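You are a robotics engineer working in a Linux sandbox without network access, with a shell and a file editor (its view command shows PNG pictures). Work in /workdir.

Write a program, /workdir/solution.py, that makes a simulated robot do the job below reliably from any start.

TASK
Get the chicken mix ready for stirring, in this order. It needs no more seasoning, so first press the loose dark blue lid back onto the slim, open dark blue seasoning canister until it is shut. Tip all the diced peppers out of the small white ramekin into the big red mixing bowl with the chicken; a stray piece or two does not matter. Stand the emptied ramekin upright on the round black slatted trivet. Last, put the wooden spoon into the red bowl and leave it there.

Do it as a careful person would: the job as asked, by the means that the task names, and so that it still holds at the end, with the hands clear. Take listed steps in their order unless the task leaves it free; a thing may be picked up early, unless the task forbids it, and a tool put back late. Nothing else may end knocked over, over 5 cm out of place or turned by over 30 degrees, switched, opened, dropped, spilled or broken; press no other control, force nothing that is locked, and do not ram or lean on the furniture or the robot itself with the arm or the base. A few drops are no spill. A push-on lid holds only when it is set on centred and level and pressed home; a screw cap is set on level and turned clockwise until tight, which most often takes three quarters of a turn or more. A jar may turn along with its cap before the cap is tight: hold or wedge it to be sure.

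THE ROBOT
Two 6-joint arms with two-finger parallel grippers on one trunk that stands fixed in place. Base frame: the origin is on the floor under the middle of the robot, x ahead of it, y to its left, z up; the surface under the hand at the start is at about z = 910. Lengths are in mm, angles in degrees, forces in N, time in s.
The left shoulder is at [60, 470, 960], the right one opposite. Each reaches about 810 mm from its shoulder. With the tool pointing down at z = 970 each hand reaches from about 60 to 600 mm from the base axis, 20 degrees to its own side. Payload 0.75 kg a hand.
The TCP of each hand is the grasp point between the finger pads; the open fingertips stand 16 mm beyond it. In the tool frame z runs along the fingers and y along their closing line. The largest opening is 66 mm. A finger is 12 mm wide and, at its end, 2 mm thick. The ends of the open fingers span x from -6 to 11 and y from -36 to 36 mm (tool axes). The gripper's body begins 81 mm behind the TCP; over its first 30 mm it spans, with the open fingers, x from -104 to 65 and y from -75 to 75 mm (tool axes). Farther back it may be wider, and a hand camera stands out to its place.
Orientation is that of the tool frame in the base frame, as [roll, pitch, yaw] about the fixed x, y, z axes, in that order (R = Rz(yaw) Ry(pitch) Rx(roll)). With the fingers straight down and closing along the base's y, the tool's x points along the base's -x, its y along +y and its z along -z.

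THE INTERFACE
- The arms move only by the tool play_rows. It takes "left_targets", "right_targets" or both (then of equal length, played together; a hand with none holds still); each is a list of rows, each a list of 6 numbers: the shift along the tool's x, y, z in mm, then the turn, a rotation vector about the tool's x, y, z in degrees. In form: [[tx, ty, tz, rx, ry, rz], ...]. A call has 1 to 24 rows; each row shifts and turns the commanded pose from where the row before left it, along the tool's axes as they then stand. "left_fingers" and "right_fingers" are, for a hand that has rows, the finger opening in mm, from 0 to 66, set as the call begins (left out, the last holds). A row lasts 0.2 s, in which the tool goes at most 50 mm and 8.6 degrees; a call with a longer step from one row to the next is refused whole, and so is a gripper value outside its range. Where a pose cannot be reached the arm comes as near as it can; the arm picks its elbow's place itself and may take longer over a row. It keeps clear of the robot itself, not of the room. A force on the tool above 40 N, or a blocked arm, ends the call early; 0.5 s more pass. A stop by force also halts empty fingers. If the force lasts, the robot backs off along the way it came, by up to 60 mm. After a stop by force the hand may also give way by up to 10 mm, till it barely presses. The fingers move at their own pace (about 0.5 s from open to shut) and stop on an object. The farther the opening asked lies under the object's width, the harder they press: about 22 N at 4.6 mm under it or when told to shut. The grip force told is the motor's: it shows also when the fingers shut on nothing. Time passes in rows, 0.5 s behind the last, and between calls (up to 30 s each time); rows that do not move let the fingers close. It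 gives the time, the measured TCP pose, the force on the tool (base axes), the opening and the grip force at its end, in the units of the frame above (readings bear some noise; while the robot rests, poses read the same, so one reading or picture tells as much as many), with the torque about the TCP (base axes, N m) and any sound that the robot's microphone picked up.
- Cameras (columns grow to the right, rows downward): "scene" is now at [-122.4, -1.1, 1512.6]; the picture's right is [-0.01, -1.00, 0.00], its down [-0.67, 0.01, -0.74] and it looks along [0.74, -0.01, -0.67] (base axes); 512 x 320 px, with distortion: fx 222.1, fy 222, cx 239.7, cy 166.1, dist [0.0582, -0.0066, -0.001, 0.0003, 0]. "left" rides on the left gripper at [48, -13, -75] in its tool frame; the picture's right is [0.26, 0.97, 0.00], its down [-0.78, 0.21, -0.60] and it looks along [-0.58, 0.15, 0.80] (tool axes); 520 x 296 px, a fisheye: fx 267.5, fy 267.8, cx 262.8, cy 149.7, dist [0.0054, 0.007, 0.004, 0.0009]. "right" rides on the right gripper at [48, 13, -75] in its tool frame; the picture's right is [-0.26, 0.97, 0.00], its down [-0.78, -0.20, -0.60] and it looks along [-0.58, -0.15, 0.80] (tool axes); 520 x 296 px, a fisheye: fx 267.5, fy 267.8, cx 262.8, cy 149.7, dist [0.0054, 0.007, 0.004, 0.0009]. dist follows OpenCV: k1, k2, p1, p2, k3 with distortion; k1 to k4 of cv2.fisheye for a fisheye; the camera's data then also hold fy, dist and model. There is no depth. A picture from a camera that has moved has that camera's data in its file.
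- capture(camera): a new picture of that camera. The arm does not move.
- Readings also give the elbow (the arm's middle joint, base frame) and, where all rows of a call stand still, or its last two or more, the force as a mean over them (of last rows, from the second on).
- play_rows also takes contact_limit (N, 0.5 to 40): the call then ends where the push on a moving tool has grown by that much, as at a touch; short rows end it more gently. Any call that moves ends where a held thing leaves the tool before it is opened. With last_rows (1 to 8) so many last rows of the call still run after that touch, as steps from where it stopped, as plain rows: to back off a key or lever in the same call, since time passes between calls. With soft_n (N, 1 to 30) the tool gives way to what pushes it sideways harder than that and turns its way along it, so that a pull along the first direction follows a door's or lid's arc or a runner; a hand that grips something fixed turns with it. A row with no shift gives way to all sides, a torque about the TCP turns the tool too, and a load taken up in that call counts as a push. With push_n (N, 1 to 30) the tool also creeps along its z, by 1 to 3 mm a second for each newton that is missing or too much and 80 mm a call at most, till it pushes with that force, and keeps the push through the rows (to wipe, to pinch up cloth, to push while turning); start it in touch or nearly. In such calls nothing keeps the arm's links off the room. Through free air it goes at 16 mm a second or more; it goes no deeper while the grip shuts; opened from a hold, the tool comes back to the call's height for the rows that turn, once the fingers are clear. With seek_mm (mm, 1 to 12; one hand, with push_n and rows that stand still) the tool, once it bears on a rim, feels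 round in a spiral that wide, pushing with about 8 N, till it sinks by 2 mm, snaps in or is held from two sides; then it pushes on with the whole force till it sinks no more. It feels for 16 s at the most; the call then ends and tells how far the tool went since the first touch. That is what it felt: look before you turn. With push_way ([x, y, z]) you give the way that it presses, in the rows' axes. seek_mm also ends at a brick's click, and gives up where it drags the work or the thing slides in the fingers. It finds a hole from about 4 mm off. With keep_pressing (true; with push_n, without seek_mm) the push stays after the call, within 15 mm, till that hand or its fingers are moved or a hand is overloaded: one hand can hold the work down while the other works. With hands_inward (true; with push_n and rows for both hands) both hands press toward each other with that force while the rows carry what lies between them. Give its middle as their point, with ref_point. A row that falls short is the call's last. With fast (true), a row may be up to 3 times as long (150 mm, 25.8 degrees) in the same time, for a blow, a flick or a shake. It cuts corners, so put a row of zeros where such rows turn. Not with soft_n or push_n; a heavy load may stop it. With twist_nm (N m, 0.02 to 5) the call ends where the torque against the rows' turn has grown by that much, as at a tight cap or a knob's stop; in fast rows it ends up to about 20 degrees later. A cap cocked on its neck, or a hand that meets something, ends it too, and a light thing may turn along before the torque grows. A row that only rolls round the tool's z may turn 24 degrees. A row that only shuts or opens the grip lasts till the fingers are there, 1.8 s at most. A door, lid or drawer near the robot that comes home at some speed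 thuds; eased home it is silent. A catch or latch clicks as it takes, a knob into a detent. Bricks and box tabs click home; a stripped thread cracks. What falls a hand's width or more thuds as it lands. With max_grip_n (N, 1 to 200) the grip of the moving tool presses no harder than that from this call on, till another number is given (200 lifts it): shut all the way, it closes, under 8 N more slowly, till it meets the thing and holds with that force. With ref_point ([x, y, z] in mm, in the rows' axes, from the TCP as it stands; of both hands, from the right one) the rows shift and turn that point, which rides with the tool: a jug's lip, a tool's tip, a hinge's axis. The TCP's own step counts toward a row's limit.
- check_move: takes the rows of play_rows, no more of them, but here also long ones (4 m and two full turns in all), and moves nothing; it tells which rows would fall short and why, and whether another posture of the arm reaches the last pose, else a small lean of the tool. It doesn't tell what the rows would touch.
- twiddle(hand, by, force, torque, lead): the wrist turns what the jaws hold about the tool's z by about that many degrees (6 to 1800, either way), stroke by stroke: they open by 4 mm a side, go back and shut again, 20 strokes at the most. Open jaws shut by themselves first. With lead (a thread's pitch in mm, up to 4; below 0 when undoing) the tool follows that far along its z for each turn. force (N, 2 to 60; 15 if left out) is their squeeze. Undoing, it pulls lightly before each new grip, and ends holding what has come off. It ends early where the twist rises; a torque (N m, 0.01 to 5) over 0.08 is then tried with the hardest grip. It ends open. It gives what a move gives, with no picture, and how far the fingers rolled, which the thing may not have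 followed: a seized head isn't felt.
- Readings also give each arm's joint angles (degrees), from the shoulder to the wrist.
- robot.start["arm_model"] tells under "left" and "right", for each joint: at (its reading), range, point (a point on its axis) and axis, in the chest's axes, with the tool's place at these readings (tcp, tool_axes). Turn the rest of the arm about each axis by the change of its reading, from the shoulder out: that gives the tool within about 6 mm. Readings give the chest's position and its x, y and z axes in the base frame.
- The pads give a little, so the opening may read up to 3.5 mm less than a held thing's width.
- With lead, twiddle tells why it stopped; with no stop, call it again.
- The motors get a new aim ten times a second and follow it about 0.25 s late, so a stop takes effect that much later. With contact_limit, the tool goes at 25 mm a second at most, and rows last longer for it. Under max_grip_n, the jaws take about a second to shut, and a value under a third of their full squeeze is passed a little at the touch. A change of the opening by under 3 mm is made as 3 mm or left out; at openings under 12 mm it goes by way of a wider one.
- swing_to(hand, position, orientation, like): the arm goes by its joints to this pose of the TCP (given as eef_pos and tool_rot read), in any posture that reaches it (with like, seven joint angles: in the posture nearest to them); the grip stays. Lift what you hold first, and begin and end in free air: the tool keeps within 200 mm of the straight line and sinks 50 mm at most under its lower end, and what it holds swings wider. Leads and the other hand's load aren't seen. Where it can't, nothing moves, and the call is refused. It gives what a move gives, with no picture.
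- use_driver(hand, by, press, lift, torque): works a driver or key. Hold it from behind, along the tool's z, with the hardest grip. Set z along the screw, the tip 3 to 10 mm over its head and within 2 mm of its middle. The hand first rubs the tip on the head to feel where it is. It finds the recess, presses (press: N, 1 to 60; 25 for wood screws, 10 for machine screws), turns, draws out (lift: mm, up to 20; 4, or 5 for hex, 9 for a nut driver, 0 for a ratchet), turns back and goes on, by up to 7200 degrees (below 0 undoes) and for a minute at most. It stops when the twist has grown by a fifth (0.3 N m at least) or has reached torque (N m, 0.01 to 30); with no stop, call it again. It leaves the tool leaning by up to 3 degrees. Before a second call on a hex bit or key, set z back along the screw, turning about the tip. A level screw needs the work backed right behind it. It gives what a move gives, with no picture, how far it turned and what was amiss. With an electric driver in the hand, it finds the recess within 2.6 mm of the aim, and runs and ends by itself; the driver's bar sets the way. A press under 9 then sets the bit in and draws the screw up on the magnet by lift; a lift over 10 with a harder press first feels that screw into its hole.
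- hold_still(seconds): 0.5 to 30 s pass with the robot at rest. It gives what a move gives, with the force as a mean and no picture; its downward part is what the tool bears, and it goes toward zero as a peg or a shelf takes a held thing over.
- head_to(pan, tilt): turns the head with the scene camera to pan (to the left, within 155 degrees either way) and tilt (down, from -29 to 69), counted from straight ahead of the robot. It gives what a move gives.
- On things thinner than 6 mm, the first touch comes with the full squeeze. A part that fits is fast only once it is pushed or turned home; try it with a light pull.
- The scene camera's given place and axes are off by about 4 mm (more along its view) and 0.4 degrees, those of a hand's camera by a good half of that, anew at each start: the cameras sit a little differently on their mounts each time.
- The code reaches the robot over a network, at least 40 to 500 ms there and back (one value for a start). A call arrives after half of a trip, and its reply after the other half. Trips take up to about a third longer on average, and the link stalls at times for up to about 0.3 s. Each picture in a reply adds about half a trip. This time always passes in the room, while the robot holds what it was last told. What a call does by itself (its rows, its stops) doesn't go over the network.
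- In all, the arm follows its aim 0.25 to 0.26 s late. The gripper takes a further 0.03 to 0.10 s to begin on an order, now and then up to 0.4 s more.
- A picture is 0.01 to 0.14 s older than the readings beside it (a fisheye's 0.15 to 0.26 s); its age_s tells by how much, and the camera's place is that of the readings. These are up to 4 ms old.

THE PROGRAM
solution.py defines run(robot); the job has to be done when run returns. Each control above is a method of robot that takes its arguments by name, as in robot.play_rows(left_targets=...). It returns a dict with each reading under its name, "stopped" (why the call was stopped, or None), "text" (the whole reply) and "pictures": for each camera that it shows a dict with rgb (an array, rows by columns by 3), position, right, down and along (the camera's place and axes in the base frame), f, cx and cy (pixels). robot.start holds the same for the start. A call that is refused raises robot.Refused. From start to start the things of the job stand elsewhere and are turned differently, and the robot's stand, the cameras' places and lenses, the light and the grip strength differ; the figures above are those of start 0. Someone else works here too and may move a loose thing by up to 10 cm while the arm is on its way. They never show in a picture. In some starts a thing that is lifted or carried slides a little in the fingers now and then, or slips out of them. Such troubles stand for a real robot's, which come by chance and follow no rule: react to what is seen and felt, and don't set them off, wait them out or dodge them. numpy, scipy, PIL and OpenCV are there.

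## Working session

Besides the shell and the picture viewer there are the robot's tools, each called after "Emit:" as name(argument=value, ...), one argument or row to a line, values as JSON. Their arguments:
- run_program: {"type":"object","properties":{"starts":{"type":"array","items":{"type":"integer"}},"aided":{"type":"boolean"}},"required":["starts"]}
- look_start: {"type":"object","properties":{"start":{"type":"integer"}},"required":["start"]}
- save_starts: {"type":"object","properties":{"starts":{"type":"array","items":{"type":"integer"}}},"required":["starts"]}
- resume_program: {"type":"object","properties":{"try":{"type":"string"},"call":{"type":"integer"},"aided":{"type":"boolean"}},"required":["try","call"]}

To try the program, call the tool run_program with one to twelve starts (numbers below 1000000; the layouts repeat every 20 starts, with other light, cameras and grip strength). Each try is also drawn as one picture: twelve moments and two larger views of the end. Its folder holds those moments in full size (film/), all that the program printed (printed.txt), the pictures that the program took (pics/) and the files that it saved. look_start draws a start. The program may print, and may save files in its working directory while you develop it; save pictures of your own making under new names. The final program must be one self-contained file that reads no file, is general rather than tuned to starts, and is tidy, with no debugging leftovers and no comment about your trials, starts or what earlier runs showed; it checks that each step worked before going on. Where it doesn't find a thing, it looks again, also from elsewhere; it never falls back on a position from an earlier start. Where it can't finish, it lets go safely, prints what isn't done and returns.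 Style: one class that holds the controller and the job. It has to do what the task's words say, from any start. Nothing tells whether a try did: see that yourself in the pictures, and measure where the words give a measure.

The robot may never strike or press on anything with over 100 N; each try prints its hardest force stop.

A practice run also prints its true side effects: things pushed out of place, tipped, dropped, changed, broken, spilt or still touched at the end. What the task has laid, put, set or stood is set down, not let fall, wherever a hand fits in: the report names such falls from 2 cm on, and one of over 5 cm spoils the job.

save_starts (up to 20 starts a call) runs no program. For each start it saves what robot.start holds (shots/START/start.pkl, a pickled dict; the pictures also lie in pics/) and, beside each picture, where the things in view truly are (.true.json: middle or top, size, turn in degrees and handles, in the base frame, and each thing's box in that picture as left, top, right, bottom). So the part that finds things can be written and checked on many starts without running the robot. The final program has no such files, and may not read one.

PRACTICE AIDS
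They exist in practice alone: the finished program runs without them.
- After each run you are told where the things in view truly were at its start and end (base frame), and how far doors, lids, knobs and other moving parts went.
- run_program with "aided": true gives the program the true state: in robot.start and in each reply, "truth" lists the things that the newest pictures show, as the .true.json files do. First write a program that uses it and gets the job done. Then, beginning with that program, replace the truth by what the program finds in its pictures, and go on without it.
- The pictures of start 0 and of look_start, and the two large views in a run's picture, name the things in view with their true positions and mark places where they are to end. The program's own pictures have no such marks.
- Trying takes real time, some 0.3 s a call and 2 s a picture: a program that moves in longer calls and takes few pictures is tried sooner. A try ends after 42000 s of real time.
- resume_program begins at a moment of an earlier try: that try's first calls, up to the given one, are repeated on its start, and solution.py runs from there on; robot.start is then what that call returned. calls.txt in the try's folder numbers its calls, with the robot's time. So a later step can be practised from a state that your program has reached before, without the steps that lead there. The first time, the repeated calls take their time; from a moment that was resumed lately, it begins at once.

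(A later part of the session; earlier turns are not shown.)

View /workdir/dev/m.png

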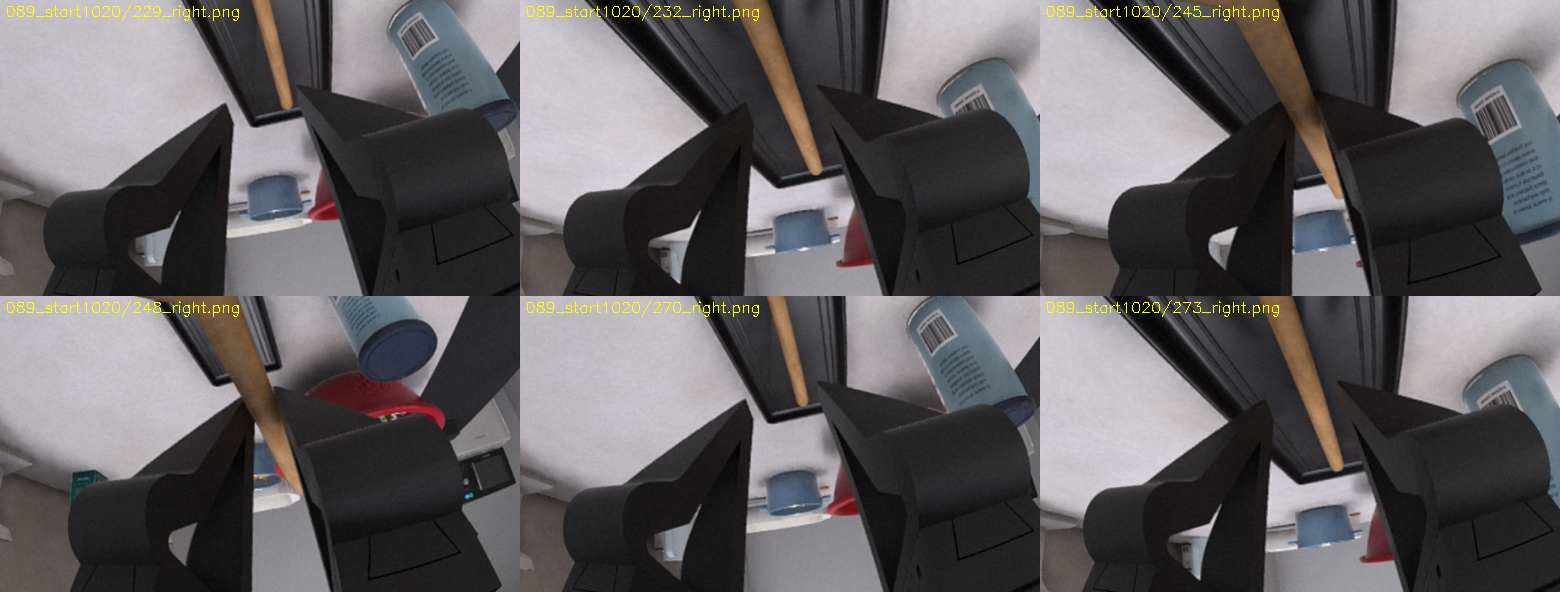

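```bash
cd /workdir; ls; ls dev; cat dev/mk.sh; wc -l dev/p*.py; ls -d */ | head -30; ls runs 2>/dev/null | tail -5
```

```text
dev
pics
runs
shots
solution.py
start0
cal.pkl
core.py
dbg.py
downs.pkl
e1.py
e10.py
e11.py
e12.py
e13.py
e14.py
e15.py
e16.py
e17.py
e18.py
e19.py
e2.py
e20.py
e21.py
e22.py
e23.py
e3.py
e4.py
e5.py
e6.py
e7.py
e8.py
e9.py
ed.py
ends.py
f.sh
g.sh
geo.py
kin.py
last.sh
m.png
mk.sh
mont.py
off.py
old
p0_head.py
p1_arm.py
p2_see.py
p3_job.py
p9_run.py
plot.py
t16.py
t8.py
t_all.py
t_brass.py
t_cal.py
t_cal2.py
t_can.py
t_can2.py
t_cres.py
t_cres2.py
t_deep.py
t_edge.py
t_edge2.py
t_false.py
t_false2.py
t_far.py
t_held.py
t_heldlid.py
t_inb.py
t_inb2.py
t_k.py
t_lag.py
t_lid.py
t_lid2.py
t_pep.py
t_plan.py
t_pour.py
t_raw.py
t_raw2.py
t_rel.py
t_roll.py
t_s5.py
t_show.py
t_sides.py
t_sight_red.py
t_sp15.py
t_sp15b.py
t_sp15c.py
t_sp15d.py
t_spdepth.py
t_spoon.py
t_spot.py
t_sw.py
t_sw2.py
t_sw3.py
t_triv.py
t_wall.py
t_weak.py
#!/bin/sh
# mk.sh [dbg [experiment]] : builds ../solution.py
cd /workdir/dev
if [ -z "$1" ]; then cat p0_head.py p1_arm.py p2_see.py p3_job.py p9_run.py > ../solution.py
else cat p0_head.py p1_arm.py p2_see.py p3_job.py dbg.py $2 > ../solution.py; fi
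python3 -m py_compile ../solution.py && rm -rf ../__pycache__
  115 dev/p0_head.py
  266 dev/p1_arm.py
  221 dev/p2_see.py
  684 dev/p3_job.py
    4 dev/p9_run.py
   11 dev/plot.py
 1301 total
dev/
pics/
runs/
shots/
start0/
089_start1022
089_start1023
089_start1024
089_start1035
090_start1020
```

```bash
cd /workdir/dev; cat p0_head.py p1_arm.py
```

```text
"""Gets the chicken mix ready for stirring: lid on the canister, peppers into the bowl,
ramekin onto the trivet, spoon into the bowl. Lengths are in mm, angles in degrees."""
from contextlib import suppress
from itertools import product
from types import SimpleNamespace

import cv2
import numpy as np
from scipy.ndimage import gaussian_filter1d, map_coordinates
from scipy.spatial.transform import Rotation

X, Y, Z = np.eye(3)
WORKTOP = 910.0
STAND = 835.0  # the top of the robot's own stand, in front of the worktop
CLEAR_HEIGHT = 1120.0
MIDDLE = np.array([300.0, 0.0, WORKTOP])  # of the part of the worktop that is searched

# The arm: its easy reach from shoulder to wrist, beyond which the joints' friction reads as a large force;
# and how far each joint stays behind its command, by friction and, for each 100 mm of leverage,
# by the arm's weight and the friction that this adds.
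TOOL_LENGTH = 200.0
REACH = 545.0
FRICTION = np.array([0.18, 0.32, 0.40, 0.17, 0.20, 0.15])
SAG = np.array([0.0, 0.25, 0.13, 0.4, 0.3, 0.0])
LOADED_FRICTION = np.array([0.0, 0.16, 0.0, 0.0, 0.0, 0.0])
OFFSET_SPREAD = np.array([2.0, 1.5, 1.5, 3.5, 2.0, 2.0])  # how far the joints may be from their readings
STIFFNESS = np.array([0.75, 4.6, 4.0, 0.18, 0.65, 0.18])  # N m for each degree

# The hand, in tool axes: the point about which a pinched thing swings, the middle of the fingertips,
# their corners on the camera's side and the other, and its body.
PINCH = np.array([2.6, 0.0, 8.0])
TIP = np.array([2.6, 0.0, 18.2])
HEEL = np.array([7.3, 0.0, 18.2])
TOE = np.array([-2.1, 0.0, 18.2])
BODY = np.array([(x, y, z) for z in (-81, -111) for x, y in
                 [*product((-28, 28), (-75, -38, 38, 75)), *product((-104, -60, 0, 65), (-28, 28))]]
                + [*product((-35, 35), (-35, 35), (-150, -200)), *product((-20, 30), (-55, 55), (-45,))], float)
FINGERS = np.array([*product((5,), (-38, 38), (15, -15))], float)

# Radius and height of the round things.
SIZE = {"lid": (34.7, 7.0), "canister": (32.6, 110.0), "ramekin": (49.0, 58.0), "bowl": (137.5, 112.0), "trivet": (90.0, 18.0)}


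def turn(axis, degrees=1.0):
    return Rotation.from_rotvec(np.asarray(axis, float) * degrees, degrees=True).as_matrix()


def turn_between(a, b):
    """The rotation vector, in base axes, that takes orientation a to b."""
    return Rotation.from_matrix(b @ a.T).as_rotvec(degrees=True)


def between(poses, step, swing):
    """The poses after the first, with more put in so that none is farther than a step and a swing from the last."""
    for (pos, rot), (to_pos, to_rot) in zip(poses, poses[1:]):
        spin = turn_between(rot, to_rot)
        count = int(max(1, np.ceil(np.linalg.norm(to_pos - pos) / step), np.ceil(np.linalg.norm(spin) / swing)))
        for part in np.arange(1, count + 1) / count:
            yield pos + part * (to_pos - pos), turn(spin, part) @ rot


def unit(v):
    return v / (np.linalg.norm(v, axis=-1, keepdims=True) + 1e-12)


def heading_of(v):
    return np.degrees(np.arctan2(v[1], v[0]))


def flat(heading):
    return turn(Z, heading)[:, 0]


def leaning(heading, lean=0.0, roll=0.0):
    """Fingers raised from straight down towards the heading; unrolled, the camera is behind and under them."""
    return turn(Z, heading) @ turn(Y, -lean) @ np.diag([-1.0, 1.0, -1.0]) @ turn(Z, roll)


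def circle(radius, height, degrees):
    a = np.radians(degrees)
    return np.stack([radius * np.cos(a), radius * np.sin(a), height + 0 * a], 1)


def rings(height, *radii):
    return np.vstack([circle(r, height, np.arange(11.0 * k, 360, 22.5)) for k, r in enumerate(radii)])


def ramp(value, low, high):
    return np.clip((value - low) / (high - low), 0.0, 1.0)


# How each thing looks: colours that are expected, or not, at points about its foot, and the least score
# that counts as found. Round things have x towards the camera; the spoon's handle runs from its head along -x.
HANDLE = np.outer(np.linspace(-55, -250, 16), X)
RAISED = HANDLE[:12] @ turn(Y, 18.0).T + 62 * Z
LABEL = np.array([*product((28,), (-16, 0, 16), range(10, 100, 12))], float)
FLANKS = np.array([*product((0,), (-48, -40, 40, 48), range(15, 90, 12))], float)
LOOKS = {
    "lid": (0.5, [("blue", rings(7, 15, 31)), ("not blue", rings(3, 39, 46)), ("not dark", rings(0, 48, 56))]),
    "canister": (0.45, [("wood", rings(110, 15, 29)), ("not wood", rings(110, 37, 43)), ("not blue", rings(110, 44)),
                       ("some blue", LABEL), ("not pale", LABEL), ("not red", LABEL), ("not blue", FLANKS)]),
    "lidded canister": (0.3, [("blue", rings(113, 15, 30)), ("not blue", circle(41, 113, np.arange(70, 291, 10))),
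                              ("some blue", LABEL), ("not pale", LABEL), ("not red", LABEL), ("not blue", FLANKS)]),
    "ramekin": (0.28, [("pepper", rings(50, 18, 35)), ("some green", rings(48, 10, 20, 30)), ("not pepper", rings(58, 47, 54))]),
    "bowl": (0.35, [("red", rings(112, 128, 134)), ("not red", rings(112, 142, 152))]),
    "trivet": (0.65, [("dark", rings(18, 30, 60, 85)), ("not dark", rings(14, 98, 108))]),
    "ramekin on the trivet": (0.5, [("dark", circle(82, 18, np.arange(-130, 131, 10))), ("not dark", rings(14, 98, 108)),
                                    ("not dark", rings(55, 8, 20))]),
    "spoon": (0.28, [("wood", rings(15, 8, 19)), ("not wood", rings(15, 48, 58)), ("wood", rings(15, 20) * (1.8, 1, 1)),
                    ("wood", HANDLE + 10 * Z), ("not wood", np.vstack([HANDLE + (0, side, 10) for side in (-22, 22)]))]),
    "spoon in the bowl": (0.3, [("wood", rings(62, 8)), ("wood", rings(62, 17)), *(("wood", part) for part in np.split(RAISED, 3)),
                                ("not wood", np.vstack([RAISED + side * Y for side in (-16, 16)]))]),
}


class Cook:
    """Moves the arms, finds the things and does the job. A step that goes wrong raises RuntimeError."""

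    def __init__(self, robot):
        self.robot = robot
        self.now = dict(robot.start)
        self.at, self.axes, self.surveyed, self.edge = {}, {}, {}, 0.0
        self.snapped = self.tipped = False
        self.arm = {hand: self.read_arm(hand) for hand in ("left", "right")}

    # ---------------------------------------------------------------- the arms

    def read_arm(self, hand):
        """An arm's geometry and state. 'aim' is its commanded pose; 'offsets' are how far its joints are from their readings."""
        model = self.robot.start["arm_model"][hand]
        chest = np.array(self.now["chest position"])
        used = [j for j, (low, high) in enumerate(model["range"]) if high > low]
        points = np.array(model["point"])[used] + chest
        return SimpleNamespace(
            used=used, at=np.array(model["at"])[used], limits=np.array(model["range"])[used],
            points=points, axes=unit(np.array(model["axis"])[used]), shoulder=points[1],
            tcp=np.array(model["tcp"]) + chest, tool=Rotation.from_matrix(np.array(model["tool_axes"]).T).as_matrix(),
            home=self.reading(hand), aim=self.reading(hand), offsets=np.zeros(6), sightings=[], load=None,
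            camera=self.find_camera(hand, self.robot.start["pictures"][hand]))

    def reading(self, hand):
        rot = Rotation.from_euler("xyz", self.now[hand + "_tool_rot"], degrees=True).as_matrix()
        return np.array(self.now[hand + "_eef_pos"], float), rot

    def joints(self, hand):
        """The true joint angles, worked out from the tool's reading, which is finer than their own."""
        arm = self.arm[hand]
        return self.inverse(hand, *self.reading(hand), np.array(self.now[hand + "_joint angles"])[arm.used]) + arm.offsets

    def pose(self, hand):
        return self.forward(hand, self.joints(hand))[:2]

    def command(self, hand, q):
        """The pose that the robot reads, and is told, when its joints truly are at q."""
        return self.forward(hand, q - self.arm[hand].offsets)[:2]

    def calibrate(self, hand, point, normal, place, doubts):
        """Fits the joints' offsets anew, adding that a point and a normal, seen in tool axes, are at 'place' and upright."""
        arm = self.arm[hand]
        arm.sightings.append((self.joints(hand) - arm.offsets, point, normal, place, np.array(doubts)))
        for _ in range(4):
            rows, misses = [np.diag(1 / OFFSET_SPREAD)], [-arm.offsets / OFFSET_SPREAD]
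            for q, point, normal, place, doubts in arm.sightings:
                pos, rot, jacobian = self.forward(hand, q + arm.offsets)
                slopes = np.vstack([jacobian[:3] + np.radians(np.cross(jacobian[3:].T, rot @ point)).T,
                                    np.cross(jacobian[3:].T, rot @ normal).T[:2]])
                miss = np.r_[place - pos - rot @ point, -np.degrees(rot @ normal)[:2]]
                trust = 1 / np.hypot(doubts, 0.4 * miss)
                rows.append(slopes * trust[:, None])
                misses.append(miss * trust)
            arm.offsets = arm.offsets + np.linalg.lstsq(np.vstack(rows), np.concatenate(misses), rcond=None)[0]

    def forward(self, hand, q):
        """The tool's place, axes and Jacobian at these joint angles."""
        arm = self.arm[hand]
        steps = Rotation.from_rotvec(arm.axes * (q - arm.at)[:, None], degrees=True).as_matrix()
        rot, shift, axes, points = np.eye(3), np.zeros(3), [], []
        for step, axis, point in zip(steps, arm.axes, arm.points):
            axes.append(rot @ axis)
            points.append(rot @ point + shift)
            shift = shift + rot @ (point - step @ point)
            rot = rot @ step
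        pos, axes = rot @ arm.tcp + shift, np.array(axes)
        return pos, rot @ arm.tool, np.vstack([np.radians(np.cross(axes, pos - points)).T, axes.T])

    def inverse(self, hand, pos, rot, q):
        """The joint angles for a pose that are reached by going on from q."""
        for _ in range(40):
            p, r, jacobian = self.forward(hand, q)
            miss = np.r_[pos - p, turn_between(r, rot)]
            step = np.linalg.solve(jacobian.T @ jacobian + 1e-4 * np.eye(6), jacobian.T @ miss)
            q = q + step * min(1.0, 15.0 / (np.abs(step).max() + 1e-9))
            if np.abs(step).max() < 2e-3:
                break
        return q

    def postures(self, hand, pos, rot):
        """The joint angles for a pose, with the wrist bent one way and the other."""
        q = self.inverse(hand, pos, rot, np.array([heading_of(self.wrist(hand, pos, rot)), 0, 110, 0, 45, 0.0]))
        both = [q, q * (1, 1, 1, 1, -1, 1) + (0, 0, 0, 180, 0, 180)]
        return sorted(((q + 180) % 360 - 180 for q in both), key=lambda q: -q[4])

    def wrist(self, hand, pos, rot):
        return pos - TOOL_LENGTH * rot[:, 2] - self.arm[hand].shoulder

    def bearing(self, hand, pos):
        return heading_of(pos - self.arm[hand].shoulder)

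    def clearance(self, pos, rot):
        """The least gap between the hand and the worktop or the things on it; fingers that are at work don't count."""
        points = pos + np.vstack([BODY, FINGERS]) @ rot.T
        least = (points[:, 2] - np.where(points[:, 0] > self.edge - 20, WORKTOP, STAND))[:len(BODY)].min()
        held = [arm.load.name for arm in self.arm.values() if arm.load]
        for name in {"canister", "ramekin", "bowl", "trivet"}.intersection(self.at).difference(held):
            radius, height = SIZE[name]
            outside, over = np.hypot(*(points - self.at[name]).T[:2]) - radius, points[:, 2] - WORKTOP - height
            gaps = np.maximum(outside, over)
            if name == "bowl":
                gaps = np.maximum(gaps, np.minimum(-outside - 20, over + 30))
            at_work = held or np.hypot(*(pos - self.at[name])[:2]) < radius + 10
            least = min(least, gaps[:len(BODY) if at_work else None].min())
        return least

    def ways(self, hand, options, start=None):
        """Of the options (cost, choice, poses), those whose poses the arm can take in turn, the best first.

        Yields the whole cost, the choice and the joint angles at its first pose; with 'start' these follow on from those."""
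        ranked = []
        for cost, choice, poses in options:
            spans = [np.linalg.norm(self.wrist(hand, *pose)) for pose in poses]
            if 170 < min(spans) and max(spans) < REACH + 50:
                gap = min(self.clearance(*pose) for pose in poses)
                strain = max(max(spans) - REACH + 15, 0) ** 2 / 30 + max(220 - min(spans), 0) + 2 * max(20 - gap, 0)
                ranked += [(cost + strain, choice, poses)] * int(gap > 3)
        for cost, choice, poses in sorted(ranked, key=lambda option: option[0]):
            approach = [self.above(hand, *poses[0])] if start is None else []
            for q in self.postures(hand, *poses[0]) if start is None else [start]:
                if self.can_follow(hand, q, approach + poses):
                    yield cost, choice, q

    def can_follow(self, hand, q, poses):
        """Whether the joints get through the poses from q, within their limits and with the wrist never straight."""
        low, high = (self.arm[hand].limits + (6, -6)).T
        bent = np.sign(q[4])
        for pose in between([self.forward(hand, q)[:2], *poses], 150.0, 25.0):
            q = self.inverse(hand, *pose, q)
            if not ((low < q).all() and (q < high).all() and q[4] * bent > 15):
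                return False
        return True

    def choose(self, hand, options, start=None):
        for _, choice, q in self.ways(hand, options, start):
            return choice, q
        raise RuntimeError("the %s hand has no way to get there" % hand)

    def choose_grip(self, hand, options, uses):
        """Like choose, counting in the best of the ways on from each grip, which uses(grip) gives."""
        least, best = np.inf, None
        for cost, grip, q in self.ways(hand, options):
            if cost > least - 15:
                break
            cost += next(self.ways(hand, uses(grip), q), (np.inf,))[0]
            if cost < least:
                least, best = cost, (grip, q)
        if not best:
            raise RuntimeError("the %s hand has no grip that would serve" % hand)
        return best

    # ---------------------------------------------------------------- moves

    def call(self, name, **args):
        try:
            reply = getattr(self.robot, name)(**args)
        except self.robot.Refused as refusal:
            raise RuntimeError("%s was refused: %s" % (name, refusal)) from refusal
        self.now.update(reply)
        self.snapped = self.snapped or "snap" in reply["text"]
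        return reply

    def play(self, hand, aims, fingers=None, rest=0, **options):
        """Leads the commanded pose through the aims."""
        arm = self.arm[hand]
        path = [arm.aim, *between([arm.aim, *aims], 48.0, 8.4)]
        rows = [np.r_[rot.T @ (to_pos - pos), rot.T @ turn_between(rot, to_rot)].tolist()
                for (pos, rot), (to_pos, to_rot) in zip(path, path[1:])] + [[0.0] * 6] * rest
        if fingers is not None:
            options[hand + "_fingers"] = float(fingers)
        for first in range(0, len(rows), 24):
            stopped = self.call("play_rows", **{hand + "_targets": rows[first:first + 24]}, **options)["stopped"]
            if stopped:
                arm.aim = self.reading(hand)
                raise RuntimeError(stopped)
        arm.aim = path[-1]

    def lag(self, hand, q):
        """How far each joint sags, and how far its command must lead it before it moves."""
        _, rot, jacobian = self.forward(hand, q)
        lever = (np.degrees(jacobian[2]) - 120 * np.cross(jacobian[3:].T, rot[:, 2])[:, 2]) / 100
        return SAG * lever, FRICTION + LOADED_FRICTION * np.abs(lever)

    def move(self, hand, *poses, step=30.0, swing=6.0, **options):
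        """Takes the tool through the poses in straight lines, with commands that make up for the joints' lag."""
        q, aims = self.joints(hand), []
        for pos, rot in between([self.pose(hand), *poses], step, swing):
            before, q = q, self.inverse(hand, pos, rot, q)
            sag, friction = self.lag(hand, q)
            aims.append(self.command(hand, q + sag + friction * np.clip((q - before) / 0.03, -1, 1)))
        self.play(hand, aims, **options)

    def settle(self, hand, pos, rot, within=0.8, tries=3, **options):
        """Moves to a pose, then nudges the joints that are still off until the tool is that near."""
        self.move(hand, (pos, rot), **options)
        arm, goal = self.arm[hand], self.inverse(hand, pos, rot, self.joints(hand))
        sag, friction = self.lag(hand, goal)
        lever = np.linalg.norm(self.forward(hand, goal)[2][:3], axis=0) + 0.8
        last = np.full(6, np.inf)
        for _ in range(tries):
            p, r = self.pose(hand)
            if np.linalg.norm(p - pos) < within and np.linalg.norm(turn_between(r, rot)) < 0.7:
                break
            q = self.joints(hand)
            lead = self.inverse(hand, *arm.aim, goal) + arm.offsets - q - sag
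            way = np.sign(goal - q)
            stuck = (np.abs(q - last) < 0.03) & (lead * way > 0)
            push = np.minimum(np.maximum(lead * way, 0.7 * friction) + 0.05 * stuck, friction + 0.6)
            lagging = np.abs(goal - q) * lever > 0.45 * within
            last = q
            self.play(hand, [self.command(hand, goal + sag + np.where(lagging, way * push, 0.5 * lead))])

    def press(self, hand, pos, rot, *forces):
        """With the tool touching at this pose, bends the joints so that it pushes straight down with each force in turn."""
        q = self.inverse(hand, pos, rot, self.joints(hand))
        sag, friction = self.lag(hand, q)
        bend = -np.degrees(self.forward(hand, q)[2][2]) / 1000 / STIFFNESS
        self.play(hand, [self.command(hand, q + sag + force * bend + friction * np.clip(50 * bend, -1, 1)) for force in forces])

    def lower(self, hand, pos, rot, doubt=8.0):
        """Goes down to about this pose until the hand, or what it holds, is borne; then takes the push off."""
        self.move(hand, (pos + (doubt + 4) * Z, rot), step=12)
        self.move(hand, (pos + doubt * Z, rot), step=2)
        pos, free = self.pose(hand)
        for down in np.arange(3.0, 2 * doubt + 6, 3.0):
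            self.move(hand, (pos - down * Z, free), step=2)
            if self.pose(hand)[0][2] > pos[2] - down + 3.5:
                break
        self.move(hand, self.pose(hand))

    def grip(self, hand, opening):
        self.play(hand, [], fingers=opening, rest=4)

    def above(self, hand, pos, rot, height=CLEAR_HEIGHT):
        """The pose raised to a height, and drawn in towards the shoulder if the arm is too short for that."""
        pos = np.array([pos[0], pos[1], max(pos[2], height)])
        wrist = self.wrist(hand, pos, rot)
        too_far = np.hypot(*wrist[:2]) - np.sqrt(REACH ** 2 - wrist[2] ** 2)
        return pos - max(too_far, 0.0) * unit(wrist * (1, 1, 0)), rot

    def rise(self, hand, height=CLEAR_HEIGHT, **options):
        pos, rot = self.pose(hand)
        self.move(hand, *(self.above(hand, pos, rot, z) for z in np.linspace(pos[2], height, 4)[1:]), **options)

    def travel(self, hand, pos, rot, q, fingers=None):
        """Takes the empty hand over everything to a pose, in the posture of the joint angles q."""
        arm = self.arm[hand]
        if self.pose(hand)[0][2] < CLEAR_HEIGHT - 15:
            self.rise(hand)
        q = self.inverse(hand, *self.above(hand, pos, rot), q)
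        high, like = self.command(hand, q), np.zeros(7)
        like[arm.used] = q - arm.offsets
        angles = Rotation.from_matrix(high[1]).as_euler("xyz", degrees=True)
        stopped = self.call("swing_to", hand=hand, position=high[0].tolist(), orientation=angles.tolist(), like=like.tolist())["stopped"]
        arm.aim = self.reading(hand) if stopped else high
        if stopped:
            raise RuntimeError(stopped)
        self.move(hand, (pos, rot), fingers=fingers)

    def park(self, hand):
        arm = self.arm[hand]
        if np.linalg.norm(self.pose(hand)[0] - arm.home[0]) > 30:
            self.travel(hand, *arm.home, arm.at, fingers=66)
```

```bash
cd /workdir/dev; cat p2_see.py
```

```text
    # ---------------------------------------------------------------- pictures

    @staticmethod
    def axes_of(picture):
        return Rotation.from_matrix(np.array([picture[k] for k in ("right", "down", "along")]).T).as_matrix()

    @staticmethod
    def view_of(picture, pos, rot):
        """The picture with the worktop's grey made white, and its camera; 'free' marks what may be used."""
        rgb = picture["rgb"].astype(np.float32)
        light = rgb.mean(2)
        grey = np.ptp(rgb, axis=2) <= np.maximum(0.3 * light, 8)
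        low, high = np.percentile(light[grey], [60, 92])
        white = np.median(rgb[grey & (light >= low) & (light <= high)], axis=0) + 1e-3
        return SimpleNamespace(
            rgb=rgb / white, pos=pos, rot=rot, focus=np.array([picture["f"], picture["fy"]]),
            centre=np.array([picture["cx"], picture["cy"]]), dist=picture["dist"],
            on_hand=picture["model"] == "fisheye", free=np.ones(light.shape, np.float32), shades={})

    def camera_pose(self, hand):
        (pos, rot), (offset, axes) = self.pose(hand), self.arm[hand].camera
        return pos + rot @ offset, rot @ axes

    def look(self, camera):
        self.call("hold_still", seconds=0.5)  # a picture is older than its readings, so the robot must have come to rest
        picture = self.call("capture", camera=camera)["pictures"][camera]
        if camera == "scene":
            return self.view_of(picture, np.array(picture["position"]), self.axes_of(picture))
        view, (pos, rot) = self.view_of(picture, *self.camera_pose(camera)), self.pose(camera)
        blade = [(9, -1, 17.5), (-2.5, -1, 17.5), (9, 3.5, 17.5), (-28, 5.5, -54), (20, 23, -36), (22, 3, -36), (-15, 26, -60)]
        knuckle = [(20, 4, -32), (20, 30, -32), (30, 5, -44), (30, 30, -44), (30, 5, -60), (30, 32, -60), (-28, 5.5, -60), (-20, 40, -70)]
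        for side, corners in product((-1, 1), (blade, knuckle)):
            corners = (corners + self.now[camera + "_width"] / 2 * Y) * (1, side, 1)
            self.hide(view, pos + corners @ rot.T)
        return view

    def hide(self, view, corners):
        """Leaves out the part of a view that a convex body covers."""
        points = np.concatenate([(corners[:, None] * t + corners * (1 - t)).reshape(-1, 3) for t in (0.25, 0.5)])
        hull = cv2.convexHull(self.project(view, points).round().astype(np.int32))
        cv2.fillConvexPoly(view.free, hull, 0.0)
        cv2.polylines(view.free, [hull], True, 0.0, 4)

    @staticmethod
    def project(view, points):
        x, y, z = np.moveaxis((points - view.pos) @ view.rot, -1, 0)
        if view.on_hand:
            r = np.hypot(x, y) + 1e-9
            angle = np.arctan2(r, z)
            gain = angle * np.polyval([*view.dist[::-1], 1.0], np.minimum(angle, 1.3) ** 2) / r
            x, y = x * gain, y * gain
        else:
            k1, k2, p1, p2, k3 = view.dist
            x, y = np.array([x, y]) / np.maximum(z, 1e-6)
            r2 = np.minimum(x * x + y * y, 3.0)
            gain = np.polyval([k3, k2, k1, 1.0], r2) + np.clip(2 * p1 * y + 2 * p2 * x, -0.1, 0.1)
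            x, y = x * gain + p2 * r2, y * gain + p1 * r2
        return np.stack([x, y], -1) * view.focus + view.centre

    @staticmethod
    def sample(image, pixels, outside="nearest"):
        return map_coordinates(image, [pixels[..., 1], pixels[..., 0]], order=1, mode=outside)

    @staticmethod
    def shade(view, name):
        """How much each pixel is of a colour, from 0 to 1; 'darkness', 'warmth' and 'coolness' are for finding edges."""
        if not view.shades:
            r, g, b = np.moveaxis(cv2.GaussianBlur(view.rgb, (0, 0), 0.6), 2, 0)
            light = (r + g + b) / 3
            view.shades = {"darkness": -light, "warmth": r + g - 2 * b, "coolness": 2 * b - r - g}
            r, g, b = np.array([r, g, b]) / (light + 0.04)
            view.shades.update(
                red=ramp(r - g, 0.3, 0.7) * ramp(g - b, 0.3, 0.1),
                blue=ramp(b - r, 0.08, 0.22) * ramp(light, 0.95, 0.7),
                wood=ramp(r - b, 0.15, 0.36) * ramp(r - g, 0.0, 0.09) * ramp(g - b, 0.04, 0.14),
                green=ramp(g - np.maximum(r, b), -0.04, 0.12) * ramp(g - b, 0.2, 0.4),
                pepper=ramp(np.maximum(r, g) - b, 0.2, 0.5),
                pale=ramp(light, 0.6, 0.85) * ramp(np.ptp([r, g, b], axis=0), 0.2, 0.1),
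                dark=ramp(light, 0.72, 0.5) * ramp(np.ptp([r, g, b], axis=0), 0.4, 0.25))
        return view.shades[name]

    def share(self, view, shade, points):
        """The share of the points in view that are clearly of a colour."""
        pixels = self.project(view, points)
        seen = self.sample(view.free, pixels, "constant") > 0.9
        return (self.sample(self.shade(view, shade), pixels)[seen] > 0.6).sum() / max(seen.sum(), 1)

    def likeness(self, view, looks, places, yaws):
        """How well each of the places, turned by its yaw from the way to the camera, has the colours of a thing."""
        score = 1.0
        yaws = np.radians(heading_of((view.pos - places).T) + yaws)[:, None]
        cos, sin = np.cos(yaws), np.sin(yaws)
        for words, points in looks:
            x, y, z = points.T
            pixels = self.project(view, places[:, None] + np.stack([cos * x - sin * y, sin * x + cos * y, z + 0 * cos], -1))
            seen = self.sample(view.free, pixels, "constant")
            shade = self.sample(self.shade(view, words.split()[-1]), pixels)
            hidden = np.maximum(0.4 * len(points) - seen.sum(1), 0.0)
            share = (shade * seen).sum(1) / (seen.sum(1) + hidden)
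            if words.startswith("not"):
                share = 1 - share
            elif words.startswith("some"):
                share = np.minimum(0.2 + 3 * share + hidden / (0.4 * len(points)), 1.0)
            score = score * share
        return score

    def spot(self, view, name, near, reach):
        """The place within reach of 'near' that looks most like the thing, or None."""
        least, looks = LOOKS[name]
        steps = np.arange(-reach, reach + 1, 7.0)
        places = near + np.array([*product(steps, steps, (0,))])
        pixels = self.project(view, places + looks[0][1][0, 2] * Z)
        places = places[(np.abs(pixels - view.centre) < 1.2 * view.centre).all(1) & (places[:, 0] > 150)]
        if not len(places):
            return None
        places = places[np.argsort(-self.likeness(view, looks[:2], places, 0.0))[:200]]
        turns = np.arange(0, 360, 3.0) if "spoon" in name else np.zeros(1)
        places, yaws = np.repeat(places, len(turns), 0), np.tile(turns, len(places))
        # A hand's camera is not quite where it is read, so for it the distance is searched as well.
        five = range(-2, 3)
        around = np.array([*product(five, five, five if view.on_hand else (0,), five if "spoon" in name else (0,))])
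        for step in (3.0, 1.5, 0.75):
            best = self.likeness(view, looks, places, yaws).argmax()
            places = places[best] + step * (around[:, :3] * (1, 1, 0) + around[:, 2:3] * 0.015 * (places[best] - view.pos))
            yaws = yaws[best] + 0.4 * step * around[:, 3]
        scores = self.likeness(view, looks, places, yaws)
        top = scores >= 0.98 * scores.max()
        pos = places[top].mean(0)
        found = SimpleNamespace(pos=pos, rot=turn(Z, heading_of(view.pos - pos) + yaws[top].mean()), score=scores.max())
        return found if found.score > least * (0.6 if view.on_hand else 1.0) else None

    def fit(self, view, outline, pos, rot, spread, reaches=(10, 5, 3, 2)):
        """Shifts and turns an outline onto the edges in a view.

        outline(eye) gives (shade, points, tangents) for each edge, across which that shade falls off.
        'spread' tells how far the pose may be off; 'reaches' are the pixels searched in each round."""
        x, spread = np.zeros(6), np.array(spread, float)

        def place(x, points):
            return self.project(view, pos + x[:3] + points @ (turn(x[3:]) @ rot).T)

        for reach in reaches:
            steps = np.arange(-reach - 1, reach + 1.01, 0.25)
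            parts = []
            for shade, points, tangents in outline((turn(x[3:]) @ rot).T @ (view.pos - pos - x[:3])):
                at = place(x, points)
                out = unit(place(x, points + 0.3 * tangents) - at) @ [[0, 1], [-1, 0]]
                lines = at[:, None] + out[:, None] * steps[:, None]
                fall = -4 * gaussian_filter1d(self.sample(self.shade(view, shade), lines), 2.0, order=1, mode="nearest")
                fall *= self.sample(view.free, lines, "constant") > 0.9
                best = (fall * np.exp(-0.5 * (steps / reach) ** 2)).argmax(1)
                for _ in range(3):
                    best = np.clip(best, 1, len(steps) - 2)
                    before, peak, after = (fall[np.arange(len(best)), best + k] for k in (-1, 0, 1))
                    shift = steps[best] + 0.25 * np.clip((after - before) / (2 * (2 * peak - before - after) + 1e-9), -1, 1)
                    best = best + (after > peak) - (before > peak)
                seen = self.sample(view.free, at, "constant") > 0.9
                strong = seen & (peak > 0.015) & (before > 0) & (after > 0)
                parts.append((points, at + out * shift[:, None], out, strong * np.minimum(peak / 0.05, 1.0), seen))
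            points, edges, normals, weights, seen = (np.concatenate(part) for part in zip(*parts))
            scale = 0.2 * reach
            for _ in range(6):
                at = place(x, points)
                miss = ((edges - at) * normals).sum(1)
                slopes = np.stack([((place(x + 0.01 * d, points) - at) * normals).sum(1) / 0.01 for d in np.eye(6)], 1)
                trust = weights / (1 + (miss / scale) ** 2) ** 2 / (1.5 * scale) ** 2
                x += np.linalg.solve(slopes.T @ (slopes * trust[:, None]) + np.diag(spread ** -2),
                                     slopes.T @ (trust * miss) - x / spread ** 2)
        hits = (np.abs(miss) < 0.8) & (weights > 0)
        return SimpleNamespace(pos=pos + x[:3], rot=turn(x[3:]) @ rot, match=hits.sum() / max(seen.sum(), 0.3 * len(seen)))

    @staticmethod
    def arc(shade, radius, height, degrees):
        return shade, circle(radius, height, degrees), circle(1.0, 0.0, degrees + 90)

    @staticmethod
    def line(shade, a, b, count, trim):
        return shade, a + np.outer(np.linspace(trim, 1 - trim, count), b - a), np.tile(unit(b - a), (count, 1))

    def outline(self, name, eye):
        """The edges that a thing shows to an eye, about the middle of its rim (of the spoon: of its head)."""
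        around = np.arange(-180, 180, 3.0)
        if name == "spoon":
            side = unit(np.cross(eye, X))
            neck, end = -50 * X, -248 * X
            oval = np.array([41.0, 24.5, 1.0])
            head = around[np.abs(around) < 160]
            return [("warmth", circle(1, 6, head) * oval, unit(circle(1, 0, head + 90) * oval)),
                    self.line("warmth", neck + 5.3 * side, end + 6.4 * side, 50, 0.01),
                    self.line("warmth", end - 6.4 * side, neck - 5.3 * side, 50, 0.01)]
        if name == "ramekin":
            return [self.arc("darkness", 44.2, 0.0, around)]
        radius = SIZE[name][0]
        facing = np.degrees(np.arccos(min(radius / np.hypot(eye[0], eye[1]), 1.0)))
        near = heading_of(eye) + around[np.abs(around) < facing - 10]
        far = heading_of(eye) + around[np.abs(around) >= facing]
        if name == "canister":
            return [self.arc("warmth", radius, -4.3, near[::2]), self.arc("warmth", radius - 0.2, 0.0, far),
                    self.arc("darkness", radius - 1.8, -0.5, around)]
        # The lid's upper edge is rounded, and a held lid is seen nearly edge on or from beneath.
        _, points, tangents = self.arc("darkness", radius - 1.5, -1.5, far if eye[2] > 0 else near)
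        tangents = tangents if eye[2] > 0 else -tangents
        _, lower, along = self.arc("darkness", radius, -7.0, near if eye[2] > -7 else far)
        left, right = circle(radius, 0.0, heading_of(eye) + np.array([-facing, facing]))
        sides = [self.line("darkness", right - 7 * Z, right - Z, 5, 0.2), self.line("darkness", left - Z, left - 7 * Z, 5, 0.2)]
        return [("darkness", points + 1.5 * unit(np.cross(points - eye, tangents)), tangents),
                ("darkness", lower, along if eye[2] > -7 else -along)] + sides * int(facing > 50)

    def find_camera(self, hand, picture):
        """Where a hand's camera really sits on the tool, from the fingers in its picture."""
        pos, rot = self.reading(hand)
        view = self.view_of(picture, rot.T @ (picture["position"] - pos), rot.T @ self.axes_of(picture))
        finger = [(14.72, 15.56, -15), (8.18, 2.52, 16.74), (8.18, 0, 16.74), (-1.38, -0.06, 16.59), (-18.08, 4.5, -30)]
        edges = []
        for side in (-1, 1):
            corners = (finger + self.now[hand + "_width"] / 2 * Y) * (1, side, 1)
            for a, b, count, trim in ((0, 1, 16, 0.1), (2, 3, 8, 0.2), (3, 4, 16, 0.08)):
                edges.append(self.line("darkness", *corners[[a, b][::side]], count, trim))
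        tool = self.fit(view, lambda eye: edges, np.zeros(3), np.eye(3), [2.5, 2.5, 3, 0.2, 0.2, 0.2], (16, 10, 5, 3, 2))
        return tool.rot.T @ (view.pos - tool.pos), tool.rot.T @ view.rot
```

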